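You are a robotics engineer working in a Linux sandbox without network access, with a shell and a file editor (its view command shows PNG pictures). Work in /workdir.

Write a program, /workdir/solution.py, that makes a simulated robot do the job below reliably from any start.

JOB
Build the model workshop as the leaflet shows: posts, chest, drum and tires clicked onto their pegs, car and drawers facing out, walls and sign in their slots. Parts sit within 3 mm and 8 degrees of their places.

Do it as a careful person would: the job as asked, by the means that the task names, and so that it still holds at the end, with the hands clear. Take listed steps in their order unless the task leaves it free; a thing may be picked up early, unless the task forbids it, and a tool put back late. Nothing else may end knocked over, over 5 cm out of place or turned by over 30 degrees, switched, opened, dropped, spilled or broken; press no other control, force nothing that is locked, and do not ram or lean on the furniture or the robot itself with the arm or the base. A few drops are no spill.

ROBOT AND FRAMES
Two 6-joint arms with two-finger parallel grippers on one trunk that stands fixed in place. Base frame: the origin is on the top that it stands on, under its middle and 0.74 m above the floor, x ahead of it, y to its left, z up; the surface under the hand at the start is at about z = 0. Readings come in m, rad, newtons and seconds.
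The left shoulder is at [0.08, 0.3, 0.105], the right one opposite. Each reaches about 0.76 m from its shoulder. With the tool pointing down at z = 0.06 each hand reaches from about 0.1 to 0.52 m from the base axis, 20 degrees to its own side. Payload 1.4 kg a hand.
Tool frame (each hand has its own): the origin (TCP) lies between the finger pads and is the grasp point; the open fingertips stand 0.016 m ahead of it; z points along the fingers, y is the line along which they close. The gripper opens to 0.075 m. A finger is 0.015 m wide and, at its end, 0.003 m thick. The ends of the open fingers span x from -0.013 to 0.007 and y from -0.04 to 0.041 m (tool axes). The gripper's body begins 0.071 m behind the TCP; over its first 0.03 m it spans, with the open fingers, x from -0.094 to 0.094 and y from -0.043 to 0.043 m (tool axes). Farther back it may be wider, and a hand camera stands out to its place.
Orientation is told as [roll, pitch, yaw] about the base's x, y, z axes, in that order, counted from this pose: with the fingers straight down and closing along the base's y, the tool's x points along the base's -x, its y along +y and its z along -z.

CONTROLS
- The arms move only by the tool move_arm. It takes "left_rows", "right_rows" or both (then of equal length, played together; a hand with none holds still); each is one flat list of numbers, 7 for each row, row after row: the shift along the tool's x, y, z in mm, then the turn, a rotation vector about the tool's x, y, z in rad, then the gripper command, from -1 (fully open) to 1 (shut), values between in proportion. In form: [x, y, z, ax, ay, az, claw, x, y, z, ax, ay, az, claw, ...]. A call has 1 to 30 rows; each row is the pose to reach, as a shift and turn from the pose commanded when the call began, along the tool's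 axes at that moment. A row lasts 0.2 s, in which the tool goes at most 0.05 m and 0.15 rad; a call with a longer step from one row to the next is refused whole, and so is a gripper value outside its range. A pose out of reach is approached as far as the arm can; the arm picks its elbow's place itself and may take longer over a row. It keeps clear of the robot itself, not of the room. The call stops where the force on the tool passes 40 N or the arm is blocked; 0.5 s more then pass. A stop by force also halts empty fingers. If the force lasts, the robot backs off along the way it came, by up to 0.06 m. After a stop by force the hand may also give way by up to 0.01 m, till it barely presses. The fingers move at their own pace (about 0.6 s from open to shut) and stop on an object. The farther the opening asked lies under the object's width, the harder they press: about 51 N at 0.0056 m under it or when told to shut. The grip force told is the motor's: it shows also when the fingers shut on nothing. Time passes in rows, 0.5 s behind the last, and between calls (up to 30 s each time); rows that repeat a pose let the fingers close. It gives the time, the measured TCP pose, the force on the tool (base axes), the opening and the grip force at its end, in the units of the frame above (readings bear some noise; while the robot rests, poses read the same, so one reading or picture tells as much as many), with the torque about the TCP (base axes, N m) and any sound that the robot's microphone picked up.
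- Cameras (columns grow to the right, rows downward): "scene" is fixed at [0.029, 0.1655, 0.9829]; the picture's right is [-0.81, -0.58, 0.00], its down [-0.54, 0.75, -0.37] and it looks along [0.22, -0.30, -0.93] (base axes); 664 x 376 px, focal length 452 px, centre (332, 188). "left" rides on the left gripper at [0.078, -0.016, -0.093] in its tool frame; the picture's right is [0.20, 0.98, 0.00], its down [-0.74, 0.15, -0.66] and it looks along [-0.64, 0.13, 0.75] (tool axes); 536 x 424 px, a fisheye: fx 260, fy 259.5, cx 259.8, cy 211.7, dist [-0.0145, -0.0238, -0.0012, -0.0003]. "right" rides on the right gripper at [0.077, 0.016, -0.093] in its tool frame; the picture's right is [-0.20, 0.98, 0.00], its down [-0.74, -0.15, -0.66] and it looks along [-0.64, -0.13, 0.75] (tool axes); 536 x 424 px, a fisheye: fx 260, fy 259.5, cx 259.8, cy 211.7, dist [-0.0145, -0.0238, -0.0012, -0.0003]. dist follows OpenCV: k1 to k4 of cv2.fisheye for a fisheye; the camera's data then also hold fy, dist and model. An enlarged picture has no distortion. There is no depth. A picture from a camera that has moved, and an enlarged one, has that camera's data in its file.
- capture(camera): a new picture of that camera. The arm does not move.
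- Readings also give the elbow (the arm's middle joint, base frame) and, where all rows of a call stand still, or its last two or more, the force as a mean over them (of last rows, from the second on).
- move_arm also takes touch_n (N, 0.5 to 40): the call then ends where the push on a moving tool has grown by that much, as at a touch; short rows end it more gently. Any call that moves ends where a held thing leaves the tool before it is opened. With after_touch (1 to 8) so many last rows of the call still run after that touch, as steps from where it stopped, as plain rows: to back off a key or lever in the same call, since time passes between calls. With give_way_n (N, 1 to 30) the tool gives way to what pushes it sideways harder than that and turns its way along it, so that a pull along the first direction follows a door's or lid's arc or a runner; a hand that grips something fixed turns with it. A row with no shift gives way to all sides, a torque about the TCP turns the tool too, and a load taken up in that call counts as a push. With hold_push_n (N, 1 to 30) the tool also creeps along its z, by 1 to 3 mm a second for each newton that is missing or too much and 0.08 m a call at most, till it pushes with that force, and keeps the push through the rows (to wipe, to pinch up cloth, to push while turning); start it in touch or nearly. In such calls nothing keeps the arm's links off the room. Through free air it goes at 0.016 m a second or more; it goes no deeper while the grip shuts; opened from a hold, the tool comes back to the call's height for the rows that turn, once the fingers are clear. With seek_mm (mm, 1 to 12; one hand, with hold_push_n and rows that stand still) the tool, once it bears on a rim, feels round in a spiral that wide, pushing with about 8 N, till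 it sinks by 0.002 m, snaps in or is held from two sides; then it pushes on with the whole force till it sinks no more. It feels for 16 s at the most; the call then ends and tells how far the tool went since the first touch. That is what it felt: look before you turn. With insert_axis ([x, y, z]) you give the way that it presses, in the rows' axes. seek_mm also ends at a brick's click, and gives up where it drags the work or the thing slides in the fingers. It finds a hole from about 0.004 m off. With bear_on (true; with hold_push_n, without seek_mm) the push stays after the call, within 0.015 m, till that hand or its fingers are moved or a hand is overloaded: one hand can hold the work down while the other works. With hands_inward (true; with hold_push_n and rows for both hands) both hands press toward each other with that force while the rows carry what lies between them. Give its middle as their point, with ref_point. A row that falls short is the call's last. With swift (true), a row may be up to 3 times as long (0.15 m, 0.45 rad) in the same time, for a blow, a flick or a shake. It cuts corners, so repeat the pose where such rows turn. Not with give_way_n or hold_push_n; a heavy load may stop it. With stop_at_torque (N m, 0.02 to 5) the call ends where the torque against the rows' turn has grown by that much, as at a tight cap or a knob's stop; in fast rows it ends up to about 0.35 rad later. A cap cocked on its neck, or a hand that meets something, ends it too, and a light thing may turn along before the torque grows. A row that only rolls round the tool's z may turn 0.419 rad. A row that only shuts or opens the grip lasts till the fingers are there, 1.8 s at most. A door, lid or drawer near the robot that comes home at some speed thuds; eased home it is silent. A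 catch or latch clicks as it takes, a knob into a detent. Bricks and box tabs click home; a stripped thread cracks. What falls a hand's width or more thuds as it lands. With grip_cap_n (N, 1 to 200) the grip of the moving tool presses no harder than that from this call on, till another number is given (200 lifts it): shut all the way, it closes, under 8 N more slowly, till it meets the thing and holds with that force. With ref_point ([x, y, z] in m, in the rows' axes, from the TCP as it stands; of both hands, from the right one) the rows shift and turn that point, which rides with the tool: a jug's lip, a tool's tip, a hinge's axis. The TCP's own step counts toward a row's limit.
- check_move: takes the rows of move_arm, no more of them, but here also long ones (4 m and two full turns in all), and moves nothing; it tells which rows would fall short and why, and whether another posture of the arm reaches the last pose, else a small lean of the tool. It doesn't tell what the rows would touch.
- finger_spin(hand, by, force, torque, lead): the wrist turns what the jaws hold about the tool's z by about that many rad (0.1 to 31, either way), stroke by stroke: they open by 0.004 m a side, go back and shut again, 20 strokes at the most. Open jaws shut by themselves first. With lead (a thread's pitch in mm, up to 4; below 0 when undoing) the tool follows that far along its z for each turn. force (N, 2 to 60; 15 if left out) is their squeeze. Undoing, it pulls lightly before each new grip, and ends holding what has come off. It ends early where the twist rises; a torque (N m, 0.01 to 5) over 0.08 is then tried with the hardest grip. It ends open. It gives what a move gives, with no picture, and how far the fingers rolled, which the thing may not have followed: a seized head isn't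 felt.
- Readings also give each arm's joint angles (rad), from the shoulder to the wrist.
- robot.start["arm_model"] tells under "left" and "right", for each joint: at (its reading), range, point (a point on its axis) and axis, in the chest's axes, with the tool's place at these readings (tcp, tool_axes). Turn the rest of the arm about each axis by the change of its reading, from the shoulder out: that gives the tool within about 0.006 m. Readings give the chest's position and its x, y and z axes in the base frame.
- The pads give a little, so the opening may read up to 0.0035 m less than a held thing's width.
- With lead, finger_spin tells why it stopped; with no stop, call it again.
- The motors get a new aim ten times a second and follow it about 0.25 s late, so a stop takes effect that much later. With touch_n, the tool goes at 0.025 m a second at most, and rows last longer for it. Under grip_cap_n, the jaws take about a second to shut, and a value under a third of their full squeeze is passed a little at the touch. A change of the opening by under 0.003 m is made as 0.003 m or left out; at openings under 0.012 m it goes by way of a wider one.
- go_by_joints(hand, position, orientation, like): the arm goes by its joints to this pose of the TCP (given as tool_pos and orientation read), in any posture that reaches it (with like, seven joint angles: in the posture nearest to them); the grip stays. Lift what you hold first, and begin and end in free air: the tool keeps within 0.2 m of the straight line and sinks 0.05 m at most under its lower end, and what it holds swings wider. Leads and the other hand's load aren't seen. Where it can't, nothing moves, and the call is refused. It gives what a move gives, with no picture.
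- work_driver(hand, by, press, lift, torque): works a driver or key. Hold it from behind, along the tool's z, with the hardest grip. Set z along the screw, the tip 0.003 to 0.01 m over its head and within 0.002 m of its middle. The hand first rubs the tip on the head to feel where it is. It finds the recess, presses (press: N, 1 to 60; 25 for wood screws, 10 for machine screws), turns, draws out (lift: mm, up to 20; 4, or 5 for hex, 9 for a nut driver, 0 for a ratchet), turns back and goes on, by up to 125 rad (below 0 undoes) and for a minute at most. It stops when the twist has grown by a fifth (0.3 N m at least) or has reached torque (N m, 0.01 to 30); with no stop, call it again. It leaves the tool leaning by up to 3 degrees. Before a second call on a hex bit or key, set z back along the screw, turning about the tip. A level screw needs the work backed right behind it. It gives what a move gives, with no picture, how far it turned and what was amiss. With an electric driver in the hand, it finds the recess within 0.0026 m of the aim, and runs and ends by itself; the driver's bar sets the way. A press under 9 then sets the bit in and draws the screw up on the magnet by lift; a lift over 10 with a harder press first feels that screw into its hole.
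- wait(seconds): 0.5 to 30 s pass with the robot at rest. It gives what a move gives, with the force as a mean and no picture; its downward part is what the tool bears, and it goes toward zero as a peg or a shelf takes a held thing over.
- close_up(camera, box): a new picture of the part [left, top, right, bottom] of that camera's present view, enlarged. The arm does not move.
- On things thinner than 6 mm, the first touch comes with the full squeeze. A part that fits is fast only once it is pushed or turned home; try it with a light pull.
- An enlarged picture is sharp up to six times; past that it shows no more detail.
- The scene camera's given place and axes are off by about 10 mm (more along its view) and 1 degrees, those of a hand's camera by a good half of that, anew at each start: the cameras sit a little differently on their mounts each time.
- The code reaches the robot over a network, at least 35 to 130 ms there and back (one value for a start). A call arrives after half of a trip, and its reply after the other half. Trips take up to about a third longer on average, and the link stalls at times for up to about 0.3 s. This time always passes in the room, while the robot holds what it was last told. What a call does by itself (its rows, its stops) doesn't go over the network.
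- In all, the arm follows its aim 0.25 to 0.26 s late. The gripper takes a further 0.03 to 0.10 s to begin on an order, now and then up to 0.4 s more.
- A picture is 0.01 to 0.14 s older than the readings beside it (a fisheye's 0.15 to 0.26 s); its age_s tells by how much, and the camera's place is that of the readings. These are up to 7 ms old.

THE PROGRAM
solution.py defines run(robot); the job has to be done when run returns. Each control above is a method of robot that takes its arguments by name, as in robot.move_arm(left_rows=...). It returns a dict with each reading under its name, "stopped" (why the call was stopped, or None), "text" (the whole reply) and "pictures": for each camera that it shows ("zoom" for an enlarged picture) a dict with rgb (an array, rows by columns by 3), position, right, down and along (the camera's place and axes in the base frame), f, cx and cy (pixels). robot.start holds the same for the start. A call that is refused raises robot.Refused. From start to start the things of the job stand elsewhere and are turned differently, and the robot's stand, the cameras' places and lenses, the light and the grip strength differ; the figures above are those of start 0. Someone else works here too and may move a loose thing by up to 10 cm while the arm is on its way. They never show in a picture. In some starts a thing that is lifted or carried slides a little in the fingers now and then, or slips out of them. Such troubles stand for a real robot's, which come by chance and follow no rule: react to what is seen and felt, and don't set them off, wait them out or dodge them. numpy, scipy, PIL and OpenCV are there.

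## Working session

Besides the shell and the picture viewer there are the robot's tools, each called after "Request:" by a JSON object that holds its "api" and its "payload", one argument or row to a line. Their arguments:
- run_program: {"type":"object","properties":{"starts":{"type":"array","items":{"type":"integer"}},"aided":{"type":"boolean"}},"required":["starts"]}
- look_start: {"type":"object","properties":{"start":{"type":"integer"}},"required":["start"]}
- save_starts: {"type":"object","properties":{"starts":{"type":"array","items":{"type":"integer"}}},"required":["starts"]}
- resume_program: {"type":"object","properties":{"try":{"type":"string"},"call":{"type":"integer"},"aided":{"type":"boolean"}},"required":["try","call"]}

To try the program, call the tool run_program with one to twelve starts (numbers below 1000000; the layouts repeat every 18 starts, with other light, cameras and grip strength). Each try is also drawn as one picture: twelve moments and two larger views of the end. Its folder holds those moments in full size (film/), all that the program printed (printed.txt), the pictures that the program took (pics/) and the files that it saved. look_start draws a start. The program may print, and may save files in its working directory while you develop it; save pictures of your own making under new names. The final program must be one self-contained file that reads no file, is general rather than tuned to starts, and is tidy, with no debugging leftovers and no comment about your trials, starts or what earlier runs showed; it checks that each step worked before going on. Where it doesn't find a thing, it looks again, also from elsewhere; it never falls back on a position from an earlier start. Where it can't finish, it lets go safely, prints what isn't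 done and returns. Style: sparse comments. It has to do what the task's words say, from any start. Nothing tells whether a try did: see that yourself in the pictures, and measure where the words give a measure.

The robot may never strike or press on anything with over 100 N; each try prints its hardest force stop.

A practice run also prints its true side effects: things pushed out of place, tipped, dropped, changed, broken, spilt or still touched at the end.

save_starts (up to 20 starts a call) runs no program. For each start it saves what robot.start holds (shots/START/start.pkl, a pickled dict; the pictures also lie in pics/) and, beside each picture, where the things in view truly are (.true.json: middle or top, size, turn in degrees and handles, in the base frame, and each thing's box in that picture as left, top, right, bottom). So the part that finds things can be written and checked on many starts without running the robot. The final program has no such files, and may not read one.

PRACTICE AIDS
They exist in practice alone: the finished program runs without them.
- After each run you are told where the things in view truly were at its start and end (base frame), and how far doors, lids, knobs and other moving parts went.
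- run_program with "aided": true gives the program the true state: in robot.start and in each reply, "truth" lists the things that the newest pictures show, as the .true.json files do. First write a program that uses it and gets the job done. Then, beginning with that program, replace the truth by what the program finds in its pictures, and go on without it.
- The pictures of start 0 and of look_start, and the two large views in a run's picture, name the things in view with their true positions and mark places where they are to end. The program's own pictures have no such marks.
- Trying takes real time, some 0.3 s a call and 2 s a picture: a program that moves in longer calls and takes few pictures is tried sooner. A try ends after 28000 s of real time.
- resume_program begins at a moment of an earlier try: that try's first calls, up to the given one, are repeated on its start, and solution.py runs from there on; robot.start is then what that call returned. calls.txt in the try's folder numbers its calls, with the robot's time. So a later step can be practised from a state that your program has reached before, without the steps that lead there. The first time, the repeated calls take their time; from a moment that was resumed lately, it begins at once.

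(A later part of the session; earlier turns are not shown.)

```bash
cd /workdir && cat src/d_parts.py src/e_motion.py
```

```text
# ---------------------------------------------------------------- the kit (mm; z up, the open side toward -y)

BOTH = (-1, 1)
UPRIGHT, ON_SIDE, UPSIDE_DOWN = np.eye(3), about(1, np.pi / 2), about(0, np.pi)
ON_FACE, ON_BACK = about(0, np.pi / 2), about(0, -np.pi / 2)
LEANS = np.arange(0, 360, 6) * DEG


class Kind:
    """What is known of a part beforehand.

    bulk: boxes that cover it. rests: the ways in which it can lie. order: its symmetry about z (0 if round).
    pinches: where it can be held, as point, closing axis, width, depth past the point, and cost.
    sink: how far it goes down into its seat. push: the force that takes it home."""

    def __init__(self, name, shape, bulk, pinches=(), rests=(UPRIGHT,), order=1, colour=None, sink=8, push=28):
        self.name, self.shape, self.rests, self.order, self.colour = name, shape, rests, order, colour
        self.sink, self.rise, self.push = sink * MM, max(sink + 9, 22) * MM, push
        self.blocks = [Block(*extents) for extents in bulk]
        self.skin = np.vstack([b.skin(0.014) for b in self.blocks])
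        self.turns = pose(about(2, np.arange(order or 24) * 2 * np.pi / (order or 24)))
        grasps, self.widths, self.costs = [], [], []
        for (point, axis, width, depth, cost), sign in itertools.product(pinches, BOTH):
            across = turn(np.cross(EY, axis) * np.pi / 2) @ pose(about(2, (sign < 0) * np.pi) @ about(1, LEANS))
            G = shift(*np.multiply(point, MM)) @ across @ shift(-MM, 0, (depth - 16) * MM)
            balls = np.vstack([hand_balls(hand, (width + 1.6) * MM) for hand in HANDS])
            gap = np.min([s.gap(apply_all(G, balls[:, :3])) for s in shape.solids], 0) - 1.4 * balls[:, 3]
            grasps.append(G)
            self.widths.append(width * MM)
            self.costs.append(np.where(gap.min(1) > 0, cost, np.inf))
        self.grasps, self.widths, self.costs = np.array(grasps), np.array(self.widths), np.array(self.costs)

    def resting(self, R, xy, level=TABLE):
        """The pose in which it lies on a level, turned by R, with its middle over xy."""
        low = (self.shape.points @ np.swapaxes(R, -1, -2))[..., 2].min(-1)
        p = np.asarray(xy)[..., :2] - (R @ self.shape.centre)[..., :2]
        return pose(R, np.concatenate([p, np.broadcast_to(level - low, p.shape[:-1])[..., None]], -1))

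    def levelled(self, T):
        """The nearest turn in which it can rest."""
        ups = (np.array(self.rests)[:, 2] @ self.turns[:, :3, :3]).reshape(-1, 3)
        return swing(T[:3, :3] @ ups[(ups @ T[2, :3]).argmax()], EZ) @ T[:3, :3]


def hole(r, z, facing, at=(0, 0)):
    return patch(ring(r, z, at, 16), facing, "dark")


def on_faces(x, z, cue, sides=range(4), y=2.5, faces=BOTH):
    """Sides of a rectangle (bottom, right, top, left) that is drawn on a plate's faces."""
    corners = rect(x, z, 0)[:, [0, 2, 1]]
    return [patch(corners + s * y * EY, s * EY, cue)[k] for s in faces for k in sides]


def slab_kind():
    marks = patch(rect(100, (68.5, 73.5), 0), EZ, "dark") + patch(rect(120, 80, 0), EZ, "any")
    for s in BOTH:
        marks += patch(rect((s * 107.45, s * 112.5), 56, 0), EZ, "dark")
    for x, y in (((-98.2, -96.4), (-67, 57)), ((21.4, 23.2), (-67, 57)), ((-97, 22), (55.9, 57.7)),
                 ((-97, 22), (-68.1, -66.3))):
        marks += [m for m in patch(rect(x, y, 0), EZ, "paint", 0.7) if norm(m[1] - m[0]) > 0.01]
    for x in -104.8 + 13.97 * np.arange(15):
        marks += patch([(x, -78, 0), (x + 7.2, -78, 0), (x + 13.9, -71.4, 0), (x + 6.7, -71.4, 0)], EZ, "paint", 0.7)
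    return Kind("slab", Shape([box(120, 80, (-17, 0))], marks), [(120, 80, (-17, 0))])


def post_kind():
    solids = [lathe([(9.5, 0), (9.5, 8)], "yellow"), lathe([(7, 8), (7, 22.9), (5.8, 24)], "yellow"),
              lathe([(3, 24), (3, 42.8), (1.95, 44)], "any")]
    pinches = [((0, 0, 17.5), EY, 14, 6, 0), ((0, 0, 20), EY, 14, 5.5, 0.2)]
    bulk = [(9.5, 9.5, (0, 8.3)), (7, 7, (8.3, 24)), (3, 3, (24, 44))]
    return Kind("post", Shape(solids, hole(3.1, 0, -EZ)), bulk, pinches, (UPRIGHT, about(1, 99 * DEG)), 0, "yellow")


def drum_kind():
    solids = [lathe([(7.9, 0), (7.9, 21.8)], "orange"), lathe([(8.2, 21.8), (8.2, 23)], "orange")]
    solids += [lathe([(7.8, z - 0.6), (8.2, z), (7.8, z + 0.6)], "any") for z in (8, 15)]
    pinches = [((0, 0, 15), EY, 16, 6, 0)]
    return Kind("drum", Shape(solids, hole(3.05, 0, -EZ)), [(8, 8, (0, 23))], pinches,
                (UPRIGHT, ON_SIDE, UPSIDE_DOWN), 0, "orange")


def tires_kind():
    solids = [lathe([(8.5, 0), (9.45, 0.95), (9.45, 21.2), (8.5, 22.2)], "dark")]
    marks = hole(5, 22.2, EZ) + patch(ring(4.1, 22.2, n=16), EZ, "light") + hole(3.05, 0, -EZ)
    return Kind("tires", Shape(solids, marks), [(9.5, 9.5, (0, 22))], [((0, 0, 14), EY, 19, 6, 0)],
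                (UPRIGHT, ON_SIDE, UPSIDE_DOWN), 0, "rubber")


def chest_kind():
    marks = hole(2.05, 0, -EZ, (-10, 0)) + hole(2.05, 0, -EZ, (10, 0)) + patch(rect(16, 7.2, 28), EZ, "dark")
    marks += on_faces(16, (5.3, 6.5), "dark", (0, 2), 7.7)
    for z in ((7.6, 11.9), (13.1, 16.4), (17.6, 20.4), (21.6, 24.4)):
        marks += [(*m[:5], 0.4) for m in on_faces(14, z, "red", (0, 2), 8.3, [-1])]
    solids = [box(16.8, 7.7, (0, 27.3), "red"), box(14, (-8.3, 0), (6.4, 25.6))]
    pinches = [((0, -0.3, 19), EY, 16, 7, 0), ((0, 0, 18), EX, 33.6, 5.5, 0.2), ((0, 0, 14), EZ, 28, 5.5, 0.4)]
    rests = (UPRIGHT, ON_FACE, ON_BACK, UPSIDE_DOWN, ON_SIDE, ON_SIDE.T)
    return Kind("chest", Shape(solids, marks), [(17, 8, (0, 28))], pinches, rests, 1, "red")


def deck_kind():
    solids, marks = [box(24.7, 58, (0, 8.7), "any"), box(11, 56, (8.6, 8.8), "blue")], []
    for s in BOTH:
        solids += [box((s * 24.5, s * 51), 8, (0, 8.5), "blue"), box((s * 22.6, s * 24.9), 58, (8.7, 11.5), "yellow"),
                   box(22.4, (s * 56, s * 58), (8.7, 14.5), "yellow")]
        marks += hole(3.5, 8.5, EZ, (s * 43, 0)) + hole(3.5, 0, -EZ, (s * 43, 0))
    pinches = [((0, s * y, 7), EX, 49.6, 5, cost) for s in BOTH for y, cost in ((18, 0), (32, 0.8))]
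    bulk = [(25, 58, (0, 11)), (51, 8, (0, 9))] + [(23, (s * 55, s * 58), (0, 15)) for s in BOTH]
    return Kind("deck", Shape(solids, marks), bulk, pinches, order=2, colour="blue", sink=20, push=0)


def car_kind():
    def mirrored(points):
        return [(s * x, y, z) for x, y, z in points for s in BOTH]

    body = [(16.8, -52.5, 8.5), (16.8, -52.5, 13.5), (4, -52.5, 15), (19.2, -37.5, 5), (19.2, -37.5, 17),
            (18.2, -45.5, 5.5), (17.9, -46.5, 16.5), (4, -47.5, 18.3), (4, -19.5, 19.7), (18.9, -19.5, 18),
            (19.2, 36.5, 5), (19.2, 36.5, 17.7), (4, 36.5, 19.7), (17.2, 52.5, 7.8), (17.2, 52.5, 15.2),
            (4, 52.5, 16.7), (18.2, 46.5, 5.5), (4, 47.5, 19)]
    cabin = [(16.7, -18.5, 18.2), (16.7, 35.5, 18.2), (14.2, -5, 28), (14.2, 19.5, 28)]
    solids = [Solid(mirrored(body), "green"), Solid(mirrored(cabin)), box(19, 35, (0, 4))]
    marks = []
    for s in BOTH:
        marks += patch([(s, -19.5, 20.4), (s, -48.4, 18.5), (s * 4.5, -48.4, 18.5), (s * 4.5, -19.5, 20.4)], EZ, "light")
        marks += patch([(s * 17.2, -17, 18.9), (s * 17.2, 33.6, 18.9), (s * 14.9, 18.7, 27.3), (s * 14.9, -3.8, 27.3)],
                       unit(s * EX + 0.3 * EZ), "dark")
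    for low, high in (((15.6, -16, 20), (14.3, -4.7, 28.3)), ((15.2, 33.8, 19.2), (12.6, 20.4, 28.1))):
        a, b, c, d = mirrored([low, high])
        marks += patch([a, b, d, c], unit(np.sign(low[1]) * EY + 1.3 * EZ), "dark")
    pinches = [((0, y, 14), EX, 38.5, 5.5, abs(y) / 40) for y in (0, -16, 16)]
    return Kind("car", Shape(solids, marks, 0), [(20, 52.5, (0, 20)), (17, (-18, 35), (20, 29))], pinches,
                colour="green", push=0)


def plate_pinches(points, depth, lever):
    return [((s * x, 0, z), EY, 5, depth, (x / lever) ** 2) for x, z in points for s in BOTH if x or s > 0]


def long_wall_kind():
    marks = on_faces(34, (0, 62), "any", (1, 2, 3))
    for s in BOTH:
        marks += on_faces((s * 51.1, s * 97.1), (33, 64), "light")
        marks += on_faces((s * 34, s * 112.5), (20.1, 23.3), "light", (0, 2))
    shape = Shape([box(112.5, 2.5, (0, 80), "any"), box(99.5, 2.3, (-9.5, 0))], marks)
    pinches = plate_pinches(((0, 68), (25, 68), (50, 68), (75, 68), (98, 66)), 12, 55)
    return Kind("long wall", shape, [(112.5, 2.5, (-9.5, 80))], pinches, order=2, sink=9.5, push=10)


def side_wall_kind():
    solids = [box(68, 2.5, (0, 67.8), "any"), box(55, 2.3, (-9.5, 0))]
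    for end, notch, lead in ((-68, -56.75, -59.75), (68, -51.3, -48.3)):
        outline = ((end, 67.8), (end, 80), (lead, 80), (notch, 77), (notch, 67.8))
        solids.append(Solid([(x, s * 2.6, z) for x, z in outline for s in BOTH], "light"))
    marks = on_faces(27.4, (27.5, 54.4), "light") + on_faces(68, (17.1, 19.8), "light", (0, 2))
    pinches = plate_pinches(((0, 68), (18, 68), (36, 68), (55, 58), (55, 20)), 12, 45)
    return Kind("side wall", Shape(solids, marks, 0), [(68, 2.5, (-9.5, 80))], pinches, sink=9.5, push=10)


def sign_kind():
    solids = [box(117, 2.3, (0, 27.6), "any")] + [box((s * 117, s * 122), 6, (0, 28), "any") for s in BOTH]
    bulk = [(117, 2.5, (0, 28))] + [((s * 117, s * 122), 6, (0, 28)) for s in BOTH]
    pinches = plate_pinches(((0, 22), (25, 22), (50, 22), (80, 22)), 7, 50)
    return Kind("sign", Shape(solids), bulk, pinches, order=2, colour="blue", sink=12, push=6)


SLAB, POST, DRUM, TIRES, CHEST = slab_kind(), post_kind(), drum_kind(), tires_kind(), chest_kind()
DECK, CAR, LONG_WALL, SIDE_WALL, SIGN = deck_kind(), car_kind(), long_wall_kind(), side_wall_kind(), sign_kind()


def seat(x, y, z=0, yaw=0):
    return pose(about(2, yaw * DEG), np.array([x, y, z]) * MM)


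# The leaflet's steps: each part with its place on the slab.
STEPS = [(POST, seat(-81, 2)), (POST, seat(5, 2)), (DECK, seat(-38, 2, 24)), (CAR, seat(-38, 2, 32.7)),
         (CHEST, seat(62, 48)), (TIRES, seat(52, -44)), (DRUM, seat(82, 0)), (LONG_WALL, seat(0, 71)),
         (SIDE_WALL, seat(-110, 0, 0, 90)), (SIDE_WALL, seat(110, 0, 0, 90)), (SIGN, seat(0, -54, 68))]


# ---------------------------------------------------------------- moving and looking

def camera_pose(picture):
    U, _, V = np.linalg.svd(np.array([picture["right"], picture["down"], picture["along"]]).T)
    return pose(U @ V, picture["position"])


class Arm:
    """One arm. Its poses are true ones: the readings, corrected by the calibration."""

    def __init__(self, cell, hand):
        self.cell, self.robot, self.hand = cell, cell.robot, hand
        self.offsets, self.drift = np.zeros(6), np.eye(4)
        self.opening, self.held, self.index = OPEN, None, None
        self.read(self.robot.start)
        picture = self.robot.start["pictures"][hand]
        self.mount = self.given_mount = inv(self.reading) @ camera_pose(picture)
        self.lens, self.home = View(picture, np.eye(4)), self.q

    def read(self, reply):
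        roll, pitch, yaw = reply[self.hand + "_orientation"]
        self.reading = pose(about(2, yaw) @ about(1, pitch) @ about(0, roll) @ DOWN, reply[self.hand + "_tool_pos"])
        self.width = reply[self.hand + "_width"]
        self.force = np.array(reply[self.hand + "_contact_force"])

    @property
    def q(self):
        return inverse(self.hand, self.reading) + self.offsets

    @property
    def T(self):
        return self.forward(self.q)

    def chain(self, Q):
        T, joints = chain(self.hand, Q)
        return self.drift @ T, apply(self.drift, joints)

    def forward(self, Q):
        return self.chain(Q)[0]

    def inverse(self, T):
        return inverse(self.hand, inv(self.drift) @ T)

    def room(self, Q):
        """How far the joints stay from their limits."""
        return np.minimum(Q - self.offsets - Q_LOW, Q_HIGH - Q + self.offsets).min(-1)

    def gaps(self, Q, opening=None, load=None, blocks=None):
        """The least distance of the arm, and of the load's points (tool frame), from what is in the way."""
        balls = hand_balls(self.hand, self.opening if opening is None else opening)
        if load is not None:
            balls = np.vstack([balls, np.c_[load, np.zeros(len(load))]])
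        T, joints = self.chain(Q)
        links, radii = arm_balls(joints)
        P = np.concatenate([apply_all(T, balls[:, :3]), links], 1)
        blocks = self.cell.blocks(self) if blocks is None else blocks
        tips = np.r_[balls[:, 2] > 0, np.zeros(len(radii))]
        upper_arm = joints[:, :1] + (joints[:, 1:2] - joints[:, :1]) * np.linspace(0.1, 0.5, 5)[:, None]
        own = norm(upper_arm - (T @ self.mount)[:, None, :3, 3] + 0.015 * (T @ self.mount)[:, None, :3, 2]).min(1) - 0.062
        return np.minimum(least_gap(P, np.r_[balls[:, 3], radii], blocks, TABLE - 8 * MM * tips), own)

    def load(self):
        return None if self.held is None else apply(self.held.local, self.held.kind.skin)

    def blocks(self, q=None, opening=None):
        """This arm as it stands in the other's way."""
        T, joints = self.chain(self.q if q is None else q)
        half, s = (opening or self.opening) / 2 / MM, side(self.hand)
        out = [Block(*extents, T) for extents in (
            ((-28, 7), half + 9, (-13, 16)), ((-60, 7), half + 20, (-42, -13)), ((-94, 7), half + 23, (-66, -42)),
            ((-96, 8), 46, (-200, -62)), ((8, 105), (-2 * s, 35 * s), (-131, -90)))]
        for a, b, half in zip(joints, joints[1:], (45, 60, 40, 40)):
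            out.append(Block(half, half, (-35, norm(b - a) / MM + 35), pose(swing(EZ, b - a), a)))
        return out

    def play(self, poses, **options):
        """One call through these true poses."""
        claw = float(np.clip(1 - 2 * self.opening / OPEN, -1, 1))
        told = forward(self.hand, self.inverse(np.array(poses)) - self.offsets)
        rows = [[*(D[:3, 3] / MM), *rotvec(D[:3, :3]), claw] for D in inv(self.reading) @ told]
        return self.call(rows, **options)

    def call(self, rows, **options):
        reply = self.robot.move_arm(**{self.hand + "_rows": [float(v) for v in np.ravel(rows)]}, **options)
        self.cell.hear(reply)
        return reply

    def follow(self, path):
        """Goes along joint waypoints, easing in and out of each call."""
        Q = np.vstack([between(a, b, 0.01)[1:] for a, b in zip(path, path[1:])])
        while len(Q):
            Q = np.vstack([between(self.q, Q[0], 0.01), Q[1:]])
            T = self.forward(Q)
            turns = np.arccos(np.clip(((T[1:, :3, :3] * T[:-1, :3, :3]).sum((1, 2)) - 1) / 2, -1, 1))
            cost = np.maximum.reduce([norm(np.diff(T[:, :3, 3], axis=0)) / 0.035, turns / 0.12,
                                      np.abs(np.diff(Q, axis=0)).max(1) / 0.13])
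            s = np.r_[0, np.cumsum(cost + 1e-9)]
            last = np.searchsorted(s, 23, "right") - 1
            n = int(s[last]) + 3
            speed = np.minimum(np.minimum(np.arange(1, n + 1), np.arange(n, 0, -1)), 2.5)
            at = np.cumsum(speed) / speed.sum() * s[last]
            rows = np.stack([np.interp(at, s, column) for column in Q.T], 1)
            reply = self.play(self.forward(np.vstack([rows, rows[-1]])))
            if reply["stopped"] or norm(self.T[:3, 3] - T[last, :3, 3]) > 0.02:
                raise Trouble(f"the {self.hand} arm was held up on its way")
            Q = Q[last + 1:]

    def travel(self, q, margin=0.018):
        blocks, load = self.cell.blocks(self), self.load()
        path = route(self.q, q, lambda Q: self.gaps(Q, load=load, blocks=blocks), margin, self.cell.rng)
        if path is None:
            raise Trouble(f"no free way for the {self.hand} arm")
        self.follow(path)

    def slide(self, T, step=0.012, rest=1, **options):
        """Goes straight to the pose."""
        start = self.T
        d = delta(start, T)
        n = int(min(max(norm(d[:3]) / step, norm(d[3:]) / 0.08), 26)) + 1
        reply = self.play([nudge(start, d * min(k / n, 1)) for k in range(1, n + rest + 1)], **options)
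        if reply["stopped"] and not options:
            raise Trouble(f"the {self.hand} hand ran into something")
        if "out of reach" in reply["text"] and norm(self.T[:3, 3] - T[:3, 3]) > 3 * MM:
            raise Trouble(f"the {self.hand} hand fell short")
        return reply

    def settle(self, T, point=(0, 0, 0), tolerance=0.5 * MM, tries=4):
        """Corrects the pose till it is right at a point of the tool's frame."""
        for _ in range(tries):
            now = self.T
            if norm(apply(now, point) - apply(T, point)) < tolerance and norm(delta(now, T)[3:]) < 8 * tolerance:
                return
            self.slide(T)

    def grip(self, opening, rows=4):
        self.opening = opening
        return self.play([self.T] * rows)

    def view(self, points=None, least=90):
        """A new picture from the hand, enlarged on these points."""
        if points is None:
            picture = self.robot.capture(camera=self.hand)["pictures"][self.hand]
        else:
            uv = self.lens.project(apply(inv(self.T @ self.mount), points))
            lo, hi = np.clip([uv.min(0), uv.max(0)], 0, self.lens.size * [1, 0.78])
            half = np.clip((hi - lo).max(), least, 330) / 2
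            middle = np.clip((lo + hi) / 2, half + [35, 0], self.lens.size - half - [50, 0])
            frame = [int(round(v)) for v in np.r_[middle - half, middle + half]]
            picture = self.robot.close_up(camera=self.hand, box=frame)["pictures"]["zoom"]
        q = inverse(self.hand, camera_pose(picture) @ inv(self.given_mount))
        view = View(picture, self.forward(q + self.offsets) @ self.mount)
        view.arm, view.q, view.width = self, q, self.width
        return view

    def vantages(self, target, distance, cost, count=1, margin=0.025, owner=None, blocks=None):
        """Joint angles from which the camera has a free view of the target, cheapest first.

        cost takes the camera poses and the joint angles."""
        rng, n = self.cell.rng, 5000
        R = about(2, rng.uniform(-np.pi, np.pi, n)) @ about(1, rng.uniform(-0.7, 0.6, n))
        R = R @ about(0, rng.uniform(-0.7, 0.7, n)) @ DOWN
        up = rng.uniform(0.15, 0.5, n)
        sight = np.c_[np.zeros(n), -np.sin(up), np.cos(up)] * rng.uniform(*distance, (n, 1))
        T = pose(R, target - (R @ apply(self.mount, sight)[..., None])[..., 0])
        Q = self.inverse(T)
        ok = self.room(Q) > 0.03
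        Q, eyes = Q[ok], T[ok] @ self.mount
        order = np.argsort(cost(eyes, Q))
        blocks = self.cell.blocks(self) if blocks is None else blocks
        screens = [b for b in blocks if b.owner != "unknown" and b.gap(target) > 2 * MM
                   and (owner is None or b.owner is not owner)]
        found = []
        for batch in np.array_split(order, len(order) // 60 + 1):
            if len(found) >= count or not len(batch):
                break
            line = target + (eyes[batch, None, :3, 3] - target) * np.linspace(0.04, 0.8, 40)[:, None]
            clear = least_gap(line, np.zeros(40), screens, -1) > 3 * MM
            found += list(Q[batch][clear & (self.gaps(Q[batch], load=self.load(), blocks=blocks) > margin)])
        return np.array(found[:count]).reshape(-1, 6)

    def effort(self, Q):
        return np.abs(Q - self.q).max(-1)
```

```bash
cd /workdir && cat src/f_calib.py src/g_cell.py src/h_plan.py
```

```text
# ---------------------------------------------------------------- calibration

SLAB_TOP = 0.0185
PLAY = np.array([0.08, 0.07, 0.07, 0.17, 0.15, 0.1]) * DEG


def flatten(view, middle, half, z, pixel):
    """Where the cells of a square grid on the level z lie in the picture, and which of them it shows."""
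    steps = (np.arange(2 * int(half / pixel) + 1) - int(half / pixel)) * pixel
    x, y = np.meshgrid(middle[0] + steps, middle[1] + steps)
    P = np.stack([x, y, np.full_like(x, z)], -1)
    uv = view.project(P)
    return P, uv, view.shows(uv) & ((P - view.eye) @ view.T[:3, 2] > 0.02)


def slab_guesses(view):
    """Poses of the pale rectangles of the slab's size that stand out most."""
    pixel = 4 * MM
    P, uv, shown = flatten(view, (0.3, 0), 0.42, SLAB_TOP, pixel)
    pale = np.sqrt(view.read("smooth", uv).min(-1))
    pale = np.where(shown, pale, np.median(pale[shown])).astype(np.float32)
    x, y = np.meshgrid(*[np.arange(-42, 43) * pixel] * 2)
    found = []
    for yaw in np.arange(0, 180, 5) * DEG:
        edge = np.maximum(np.abs(x * np.cos(yaw) + y * np.sin(yaw)) - 0.12, np.abs(y * np.cos(yaw) - x * np.sin(yaw)) - 0.08)
        inner, outer = edge < 0, (edge > 0) & (edge < 0.02)
        contrast = cv2.filter2D(pale, -1, np.float32(inner / inner.sum() - outer / outer.sum()))
        for i, j in np.argwhere(contrast == cv2.dilate(contrast, np.ones((25, 25), np.uint8))):
            found.append((contrast[i, j], yaw, P[i, j]))
    kept = []
    for _, yaw, p in sorted(found, key=lambda f: -f[0]):
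        if len(kept) < 3 and all(norm(p - other) > 0.06 for _, other in kept):
            kept.append((yaw, p))
    return [pose(about(2, yaw + flip), p) for yaw, p in kept for flip in (0, np.pi)]


def twists(arm, Q, point):
    """How a frame at the point, riding on the tool, moves with each joint."""
    D = (arm.forward(Q[..., None, :] + 1e-6 * np.eye(6)) @ inv(arm.forward(Q))[..., None, :, :] - np.eye(4)) / 1e-6
    turns = np.stack([D[..., 2, 1], D[..., 0, 2], D[..., 1, 0]], -1)
    return np.swapaxes(np.concatenate([(D @ np.r_[point, 1])[..., :3], turns], -1), -1, -2)


class Calibration:
    """Each arm's joint offsets, camera mount and drift, from sightings of the slab and of the fingers."""

    PRIOR = np.tile(np.r_[np.array([1.2, 0.7, 0.7, 3, 2.5, 2.5]) * DEG, [5 * MM] * 3, [0.5 * DEG] * 3,
                          [0.03] * 3, np.array([0.6, 0.5, 0.1]) * DEG], 2)

    def __init__(self, arms):
        self.arms, self.sights, self.fingers, self.moves = arms, [], [], []
        self.x, self.slab = np.zeros(36), None

    def add_slab(self, view, found):
        J = twists(view.arm, view.q, found.T[:3, 3]) * PLAY
        weight = inv(np.linalg.cholesky(found.cov + J @ J.T + spread(0.15, 0.05)))
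        self.sights.append((view.arm, view.q, inv(view.T) @ found.T, weight))
        best = self.solve(self.moves)
        if best[0] > 25 + 8 * len(self.sights):
            for k in set(range(1, len(self.sights))) - set(self.moves):
                other = self.solve(self.moves + [k])
                best = min(best, (other[0] + 30, *other[1:]), key=lambda s: s[0])
        self.adopt(*best)

    def add_fingers(self, arm, mount):
        self.fingers.append((arm, mount))
        self.adopt(*self.solve(self.moves))

    def part(self, x, arm):
        x = x[18 * HANDS.index(arm.hand):]
        return x[:6], nudge(arm.given_mount, x[6:12]), nudge(np.eye(4), x[12:18])

    def solve(self, moves):
        """`moves` lists the sightings before which the slab was moved."""
        epochs = np.searchsorted(sorted(moves), np.arange(len(self.sights)), "right")

        def tool(x, arm, q):
            offsets, _, drift = self.part(x, arm)
            return drift @ forward(arm.hand, q + offsets)

        def seen(x, k):
            arm, q, X, _ = self.sights[k]
            return tool(x, arm, q) @ self.part(x, arm)[1] @ X

        firsts = [seen(self.x, k) for k in [0] + sorted(moves)]
        firsts = [pose(about(2, heading(T[:, 0])), (*T[:2, 3], SLAB_TOP)) for T in firsts]

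        def misses(x):
            slabs = x[36:].reshape(-1, 6)
            out = [x[:36] / self.PRIOR, (slabs[:, 2:5] / [0.7 * MM, 0.25 * DEG, 0.25 * DEG]).ravel()]
            for arm in self.arms:
                off = (tool(x, arm, arm.home) - forward(arm.hand, arm.home))[:3, 3]
                out.append(off / [2.5 * MM, 2.5 * MM, 1.5 * MM])
            for k, e in enumerate(epochs):
                out.append(self.sights[k][3] @ delta(nudge(firsts[e], slabs[e]), seen(x, k)))
            for arm, mount in self.fingers:
                off = delta(np.eye(4), mount @ inv(self.part(x, arm)[1]))
                out.append(off / np.repeat([0.25 * MM, 0.4 * DEG], 3))
            return np.concatenate(out)

        s = least_squares(misses, np.r_[self.x, np.zeros(6 * len(firsts))], x_scale=0.01, ftol=1e-3, max_nfev=12)
        last = np.r_[:36, len(s.x) - 6:len(s.x)]
        return 2 * s.cost, moves, s.x[:36], nudge(firsts[-1], s.x[-6:]), inv(s.jac.T @ s.jac)[np.ix_(last, last)]

    def adopt(self, misfit, moves, x, slab, cov):
        self.misfit, self.moves, self.x, self.slab, self.cov = misfit, moves, x, slab, cov
        for arm in self.arms:
            arm.offsets, arm.mount, arm.drift = self.part(x, arm)

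    def doubt(self, arm, Q):
        """The covariance of the slab's pose as it would be seen from these joint angles."""
        T = arm.forward(Q)
        R, lever = T[:, :3, :3], self.slab[:3, 3] - (T @ arm.mount)[:, :3, 3]
        J = np.zeros((len(Q), 6, 42))
        k = 18 * HANDS.index(arm.hand)
        J[:, :, k:k + 6] = twists(arm, Q, self.slab[:3, 3])
        J[:, :3, k + 6:k + 9] = J[:, 3:, k + 9:k + 12] = R
        J[:, :3, k + 9:k + 12] = np.cross(R, lever[..., None], axis=1)
        J[:, :, k + 12:k + 18] = np.eye(6)
        J[:, :3, k + 15:k + 18] = np.cross(np.eye(3), self.slab[:3, 3]).T
        J[:, :, 36:] = -np.eye(6)
        return J @ self.cov @ np.swapaxes(J, 1, 2) + spread(0.6, 0.17)


# ---------------------------------------------------------------- the table and what is on it

PARK = np.array([-0.5, -0.5, 1.85, 1.35, 1.57, 0])
STANDS = [Block(46, 46, (0, 55)), Block((-300, 32), 32, (0, 1200))]
STANDS += [Block((10, 118), (y - 55, y + 55), (0, 135)) for y in (-300, 300)]
STANDS += [Block((18, 102), (y - 106, y + 106), (0, 14)) for y in (-300, 300)]
WALL_TOP = 0.0965
PEGS = np.array([(-81, 2), (5, 2), (82, 0), (52, -44), (52, 48), (72, 48)]) * MM
FINGER_SHAPE = Shape([Solid(FINGER[FINGER[:, 2] >= -8 * MM] / MM), Solid(FINGER[FINGER[:, 2] <= -8 * MM] / MM)])
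BODY_SHAPE = Shape([box((-96, 8), 64, (-90, -58))])


def hand_shapes(T, width, grow):
    out = shift(0, width / 2, 0)
    return [(FINGER_SHAPE, T @ out, grow), (FINGER_SHAPE, T @ MIRROR @ out, grow), (BODY_SHAPE, T, grow)]


def hand_screens(view, grow=1.5 * MM):
    """The parts of its own hand that hide things from the view."""
    return hand_shapes(view.T @ inv(view.arm.mount), view.width, grow)


def furniture(W):
    """The rack, the leaflet stands and the other kit's mat, which stand together; W is the long wall's place."""
    leaflet, backs = W @ shift(0.146, 0, 0) @ turn(EY * 29 * DEG), W @ shift(0.152, 0, 0) @ turn(EY * 8 * DEG)
    return [Block(71, (-158, 23), (0, 16), W), Block((0, 200), (-620, -188), (0, 310), leaflet),
            Block((0, 200), (-172, 700), (0, 275), backs), Block((0, 200), (-1100, -630), (0, 275), backs),
            Block((-170, 150), (72, 700), (0, 42), W)]


class Thing:
    """A part. It lies on the table, or rides on its parent: the slab or an arm."""

    def __init__(self, kind, T):
        self.kind, self.local, self.parent, self.seat = kind, T, None, None

    @property
    def T(self):
        return self.local if self.parent is None else self.parent.T @ self.local

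    def put(self, T, parent=None):
        self.parent, self.local = parent, T if parent is None else inv(parent.T) @ T

    @property
    def middle(self):
        return apply(self.T, self.kind.shape.centre)

    def blocks(self, T=None):
        T = self.T if T is None else T
        return [Block(*b.extents, T, self) for b in self.kind.blocks]


class Cell:
    def __init__(self, robot):
        self.robot, self.rng = robot, np.random.default_rng(1)
        self.arms = [Arm(self, hand) for hand in HANDS]
        self.calibration = Calibration(self.arms)
        self.things = []
        self.fixed = [Block(1000, 1000, (0, 85), owner="unknown"), Block((470, 1000), 1000, (0, 280), owner="unknown")]

    def hear(self, reply):
        for arm in self.arms:
            arm.read(reply)

    def other(self, arm):
        return self.arms[arm is self.arms[0]]

    def blocks(self, arm):
        out = STANDS + self.fixed + self.other(arm).blocks()
        return out + [b for t in self.things if t is not arm.held for b in t.blocks()]

    def level(self, P):
        """The height of what bears a thing at these places."""
        z = np.zeros(np.shape(P)[:-1])
        for T, x, y, top in ((self.rack, (-145, 135), (-650, 37), TABLE), (self.rack, 71, (-158, 23), 0.016),
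                             (self.slab.T, 120, 80, SLAB_TOP)):
            z = np.where(Block(x, y, 500, T).gap(P) < 0, top, z)
        return z

    def even(self, P, size):
        return np.ptp(self.level(np.asarray(P)[..., None, :] + ring(size, 0, n=8)), axis=-1) == 0

    def free_spots(self, thing, blocks, count=12):
        """Resting poses at well-spread free places on the table and the slab."""
        kind, size = thing.kind, min(thing.kind.shape.radius, 0.05)
        if kind in (LONG_WALL, SIDE_WALL):
            return []
        P = np.array(list(itertools.product(np.arange(0.16, 0.48, 0.01), np.arange(-0.42, 0.25, 0.01), [0])))
        P[:, 2] = self.level(P)
        on_slab = apply(inv(self.slab.T), P)[:, :2]
        roomy = (np.abs(on_slab) < np.array([0.104, 0.066]) - size).all(1) & (cdist(on_slab, PEGS).min(1) > size + 4 * MM)
        P = P[np.where(P[:, 2] > TABLE, roomy & (size < 0.03), self.even(P, size + 4 * MM))]
        room = np.min([np.where(b.hi[2] > P[:, 2] + 3 * MM, b.gap(P + 0.01 * EZ), 1) for b in blocks], 0) - size
        P, merit = P[room > 0.012], np.minimum(room[room > 0.012], 0.07)
        rests = [R for R in kind.rests if R is UPRIGHT or R[2] @ thing.T[2, :3] > 0.9 or thing.T[2, 2] < -0.5]
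        poses = [np.zeros((0, 4, 4))]
        for _ in range(min(count, len(P))):
            p = P[merit.argmax()]
            merit = np.minimum(merit, 0.5 * norm(P - p))
            for R in rests if p[2] < SLAB_TOP else [UPRIGHT]:
                T = kind.resting(about(2, np.arange(0, 360, 15) * DEG) @ R, p, p[2])
                higher = [b for b in blocks if b.hi[2] > p[2] + 3 * MM]
                poses.append(T[least_gap(apply_all(T, kind.skin), np.zeros(len(kind.skin)), higher, -1) > 0.012])
        return np.concatenate(poses)

    def park(self, arm):
        if np.abs(arm.q - PARK - arm.offsets).max() > 0.1:
            arm.travel(PARK + arm.offsets)

    def rise(self):
        for arm in self.arms:
            arm.slide(nudge(arm.T, np.array([-0.01, 0, 0.03, 0, -0.05, 0])))
            arm.slide(nudge(arm.T, np.array([-0.04, 0, 0.04, 0, -0.2, 0])))

    def seek_slab(self, arm, view):
        screens = hand_screens(view, 5 * MM)
        fits = [fit(SLAB.shape, T, spread((12, 12, 10), 3), [view], screens, (30, 20, 10, 5, 3)) for T in slab_guesses(view)]
        return max(fits, key=lambda f: f.share * (f.count > 100))

    def sight_slab(self, arm):
        """Adds the slab, as seen from where the arm is, to the calibration."""
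        known = self.calibration.slab
        view = arm.view(None if known is None else apply(known, SLAB.shape.points))
        found = Fit(None)
        if known is not None:
            doubt = self.calibration.doubt(arm, arm.q[None])[0] + spread(3, 0.5)
            found = fit(SLAB.shape, known, doubt, [view], hand_screens(view, 5 * MM), (30, 15, 5, 3))
        if found.share < 0.7:
            view = view if known is None else arm.view()
            found = self.seek_slab(arm, view)
        if found.share < 0.7 or found.count < 100:
            return False
        self.calibration.add_slab(view, found)
        return True

    def calibrate(self, arm, count):
        """Looks at the slab from the poses that tell most about the arm."""
        self.park(self.other(arm))
        cal, seen = self.calibration, 0
        for attempt in range(count + 8):
            if cal.slab is None:
                middle = np.array([0.3, 0.02, 0]) + min(attempt, 2) * self.rng.uniform(-0.04, 0.04, 3) * [1, 1, 0]
                Q = arm.vantages(middle, (0.25, 0.32), lambda E, Q: self.rng.random(len(Q)) * attempt * 0.1 + norm(E[:, :2, 3] - middle[:2]))
            else:
                def cost(E, Q):
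                    low = unit(E[:, :3, 3] - cal.slab[:3, 3])[:, 2] < 0.6
                    return 0.8 * arm.effort(Q) + 20 * low - np.linalg.slogdet(cal.doubt(arm, Q))[1] + 20 * (arm.effort(Q) < 0.3)
                Q = arm.vantages(cal.slab[:3, 3], (0.17, 0.33), cost)
            if len(Q):
                arm.travel(Q[0])
                seen += self.sight_slab(arm)
            if seen == count:
                return
        if seen < 3:
            raise Trouble("the slab was not found")


# ---------------------------------------------------------------- planning grasps

CLEAR = 4.5 * MM
BACK_OFF = shift(0, 0, -0.05)
CARRY_COST = 2.0


class Move:
    """One carry: the part's pose and the grasp at both ends. It ends in the seat, at a free spot or in the other hand."""

    def __init__(self, arm, start, index, goal, end, cost, release=None):
        self.arm, self.start, self.index, self.goal, self.end, self.cost = arm, start, index, goal, end, cost
        self.release = index if release is None else release


def rise_of(kind, T):
    """How far a part is lifted straight up from these poses."""
    return np.maximum(0.045 - T[..., 2, 3] - (T[..., 2, :3] @ kind.shape.points.T).min(-1), kind.rise)


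def grasp_costs(arm, kind, poses, blocks, steep=0.5):
    """For each pose of a part and each of its grasps, how awkward it is to come down on it."""
    tools = poses[:, None, None] @ kind.grasps
    tilt = np.arccos(np.clip(-tools[..., 2, 2], -1, 1))
    roll = np.abs(np.arcsin(np.clip(tools[..., 2, 1], -1, 1)))
    cost = kind.costs + steep * (tilt / 0.8) ** 2 + (roll / 0.2) ** 2
    cost[(tilt > 1.1) | (roll > 0.3)] = np.inf
    rises = rise_of(kind, poses)
    for width in set(kind.widths):
        at = np.argwhere(np.isfinite(cost) & (kind.widths == width)[:, None])
        T = np.repeat(tools[tuple(at.T)][None], 3, 0)
        T[..., 2, 3] += np.outer([0, 0.4, 1], rises[at[:, 0]])
        Q = arm.inverse(T)
        room, gap = arm.room(Q).min(0), np.full(len(at), FAR)
        for level in Q:
            ok = np.flatnonzero((room > 0.03) & (gap > 2 * MM))
            for i in np.split(ok, range(500, len(ok), 500)) if len(ok) else ():
                gap[i] = np.minimum(gap[i], arm.gaps(level[i], width + 2 * CLEAR, blocks=blocks))
        extra = 2 * ramp(room, 0.16, 0.03) ** 2 + 3 * ramp(gap, 9 * MM, 2 * MM) ** 2
        cost[tuple(at.T)] += np.where((room > 0.03) & (gap > 2 * MM), extra, np.inf)
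    return cost


@functools.cache
def hands_apart(kind):
    """The gap between the hands, for each grasp of the left and each of the right."""
    G = kind.grasps[np.isfinite(kind.costs)]
    left, right = (hand_balls(hand, 0.025, 4) for hand in HANDS)
    P = apply_all(G, right[:, :3]).reshape(-1, 3)
    return np.array([((cdist(apply(g, left[:, :3]), P) - left[:, 3:]).min(0).reshape(len(G), -1) - right[:, 3]).min(1)
                     for g in G])


class Planner:
    """Finds the cheapest way to bring a part to its seat."""

    def __init__(self, cell, thing, seat, blocks):
        self.cell, self.arms, self.thing, self.kind, self.blocks = cell, cell.arms, thing, thing.kind, blocks
        self.seats = seat @ self.kind.turns
        self.puts = [grasp_costs(arm, self.kind, self.seats, blocks, 2.0) for arm in self.arms]

    def next_move(self, blocks_now=None):
        """With blocks_now, the part is only to be put where it can be reached later."""
        thing, kind = self.thing, self.kind
        if thing.parent in self.arms:
            self.starts, self.takes = thing.T[None], np.full((2, 1) + kind.costs.shape, np.inf)
            self.takes[self.arms.index(thing.parent), 0][thing.parent.index] = 0
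        else:
            self.starts = thing.T @ kind.turns
            self.takes = [grasp_costs(arm, kind, self.starts, blocks_now or self.blocks) for arm in self.arms]
        if np.min(self.takes) == np.inf:
            return None
        moves = [] if blocks_now else [self.cheapest(self.seats, self.puts, "seat")]
        for way in (self.by_spot, self.by_hand)[:1 if blocks_now else 2]:
            if all(m is None or m.cost > CARRY_COST + 0.5 for m in moves):
                moves.append(way())
        return min(filter(None, moves), key=lambda m: m.cost, default=None)

    def cheapest(self, goals, puts, end, leans=None):
        totals = np.array([t.min(0) + p.min(0) for t, p in zip(self.takes, puts)])
        a, i, j = np.unravel_index(totals.argmin(), totals.shape)
        if totals[a, i, j] == np.inf:
            return None
        arm, grasp = self.arms[a], self.kind.grasps[i, j]
        Q = arm.inverse(self.starts @ grasp)
        s = (self.takes[a][:, i, j] + 0.05 * arm.effort(Q)).argmin()
        g = (puts[a][:, i, j] + 0.05 * np.abs(arm.inverse(goals @ grasp) - Q[s]).max(1)).argmin()
        lean = 0 if leans is None else leans[a][g, i, j]
        return Move(arm, self.starts[s], (i, j), goals[g], end, totals[a, i, j], (i, (j + lean) % len(LEANS)))

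    def by_spot(self):
        """By way of free spots, where the part may be let go a little aslant, to drop onto its base."""
        spots = self.cell.free_spots(self.thing, self.blocks)
        if not len(spots):
            return None
        holds = [grasp_costs(arm, self.kind, spots, self.blocks) for arm in self.arms]
        slants = np.array([0, -1, 1, -2, 2, -3, 3] if self.kind.shape.radius < 0.03 else [0])
        eased = [np.array([np.roll(h, -k, 2) + 0.25 * k * k for k in slants]) for h in holds]
        leans, eased = [slants[e.argmin(0)] for e in eased], [e.min(0) for e in eased]
        to_go = np.full((len(spots), 1, 1), np.inf)
        for _ in range(3):
            onward = [h + np.minimum(p.min(0), (e + to_go).min(0)) for h, p, e in zip(holds, self.puts, eased)]
            to_go = CARRY_COST + np.min(onward, (0, 2, 3))[:, None, None]
        return self.cheapest(spots, [e + to_go for e in eased], "spot", leans)

    def by_hand(self):
        """From hand to hand, once or twice."""
        kind, rng, n = self.kind, self.cell.rng, 1500
        if kind not in (LONG_WALL, SIDE_WALL, SIGN):
            return None
        usable = np.isfinite(kind.costs)
        index, G = np.argwhere(usable), kind.grasps[usable]
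        R = about(1, rng.uniform(-0.9, 0.1, n)) @ about(0, rng.uniform(-0.6, 0.6, n)) @ about(2, rng.uniform(0, 6.3, n))
        air = pose(R, rng.uniform([0.25, -0.2, 0.08], [0.46, 0.15, 0.26], (n, 3)))
        air = air[least_gap(apply_all(air, kind.skin), np.zeros(len(kind.skin)), self.blocks, TABLE) > 0.02]
        rooms = [arm.room(arm.inverse(air[:, None] @ G)) for arm in self.arms]
        meets = np.float32(rooms[0].T > 0.12) @ np.float32(rooms[1] > 0.12)
        apart, hold = hands_apart(kind), 0.3 * kind.costs[usable]
        step = 1.5 * CARRY_COST + 4 * ramp(apart, 0.06, 0.025) ** 2 + 3 / (meets + 1) + hold + hold[:, None]
        step[(apart < 0.025) | (meets < 1)] = np.inf
        for _ in range(40):
            steps, puts = (step, step.T), [p.min(0)[usable] for p in self.puts]
            onward = [np.minimum(puts[a], (steps[a] + puts[1 - a]).min(1)) for a in (0, 1)]
            totals = np.array([self.takes[a].min(0)[usable][:, None] + steps[a] + onward[1 - a] for a in (0, 1)])
            a, g, h = np.unravel_index(totals.argmin(), totals.shape)
            if totals[a, g, h] == np.inf:
                return None
            pair = (h, g) if a else (g, h)
            room = np.minimum(rooms[0][:, pair[0]], rooms[1][:, pair[1]])
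            for k in np.argsort(-room)[:min(25, (room > 0.12).sum())]:
                if self.can_meet(air[k] @ G[list(pair)]):
                    start = self.starts[self.takes[a][(slice(None), *index[g])].argmin()]
                    return Move(self.arms[a], start, tuple(index[g]), air[k], "hand", totals[a, g, h], tuple(index[h]))
            step[pair] = np.inf
        return None

    def can_meet(self, tools):
        Q = [arm.inverse(np.array([T, T @ BACK_OFF])) for arm, T in zip(self.arms, tools)]
        return all(arm.room(q).min() > 0.05 and arm.gaps(q, 0.025, blocks=self.blocks + other.blocks(p[0], 0.025)).min() > 0.012
                   for arm, other, q, p in zip(self.arms, self.arms[::-1], Q, Q[::-1]))
```

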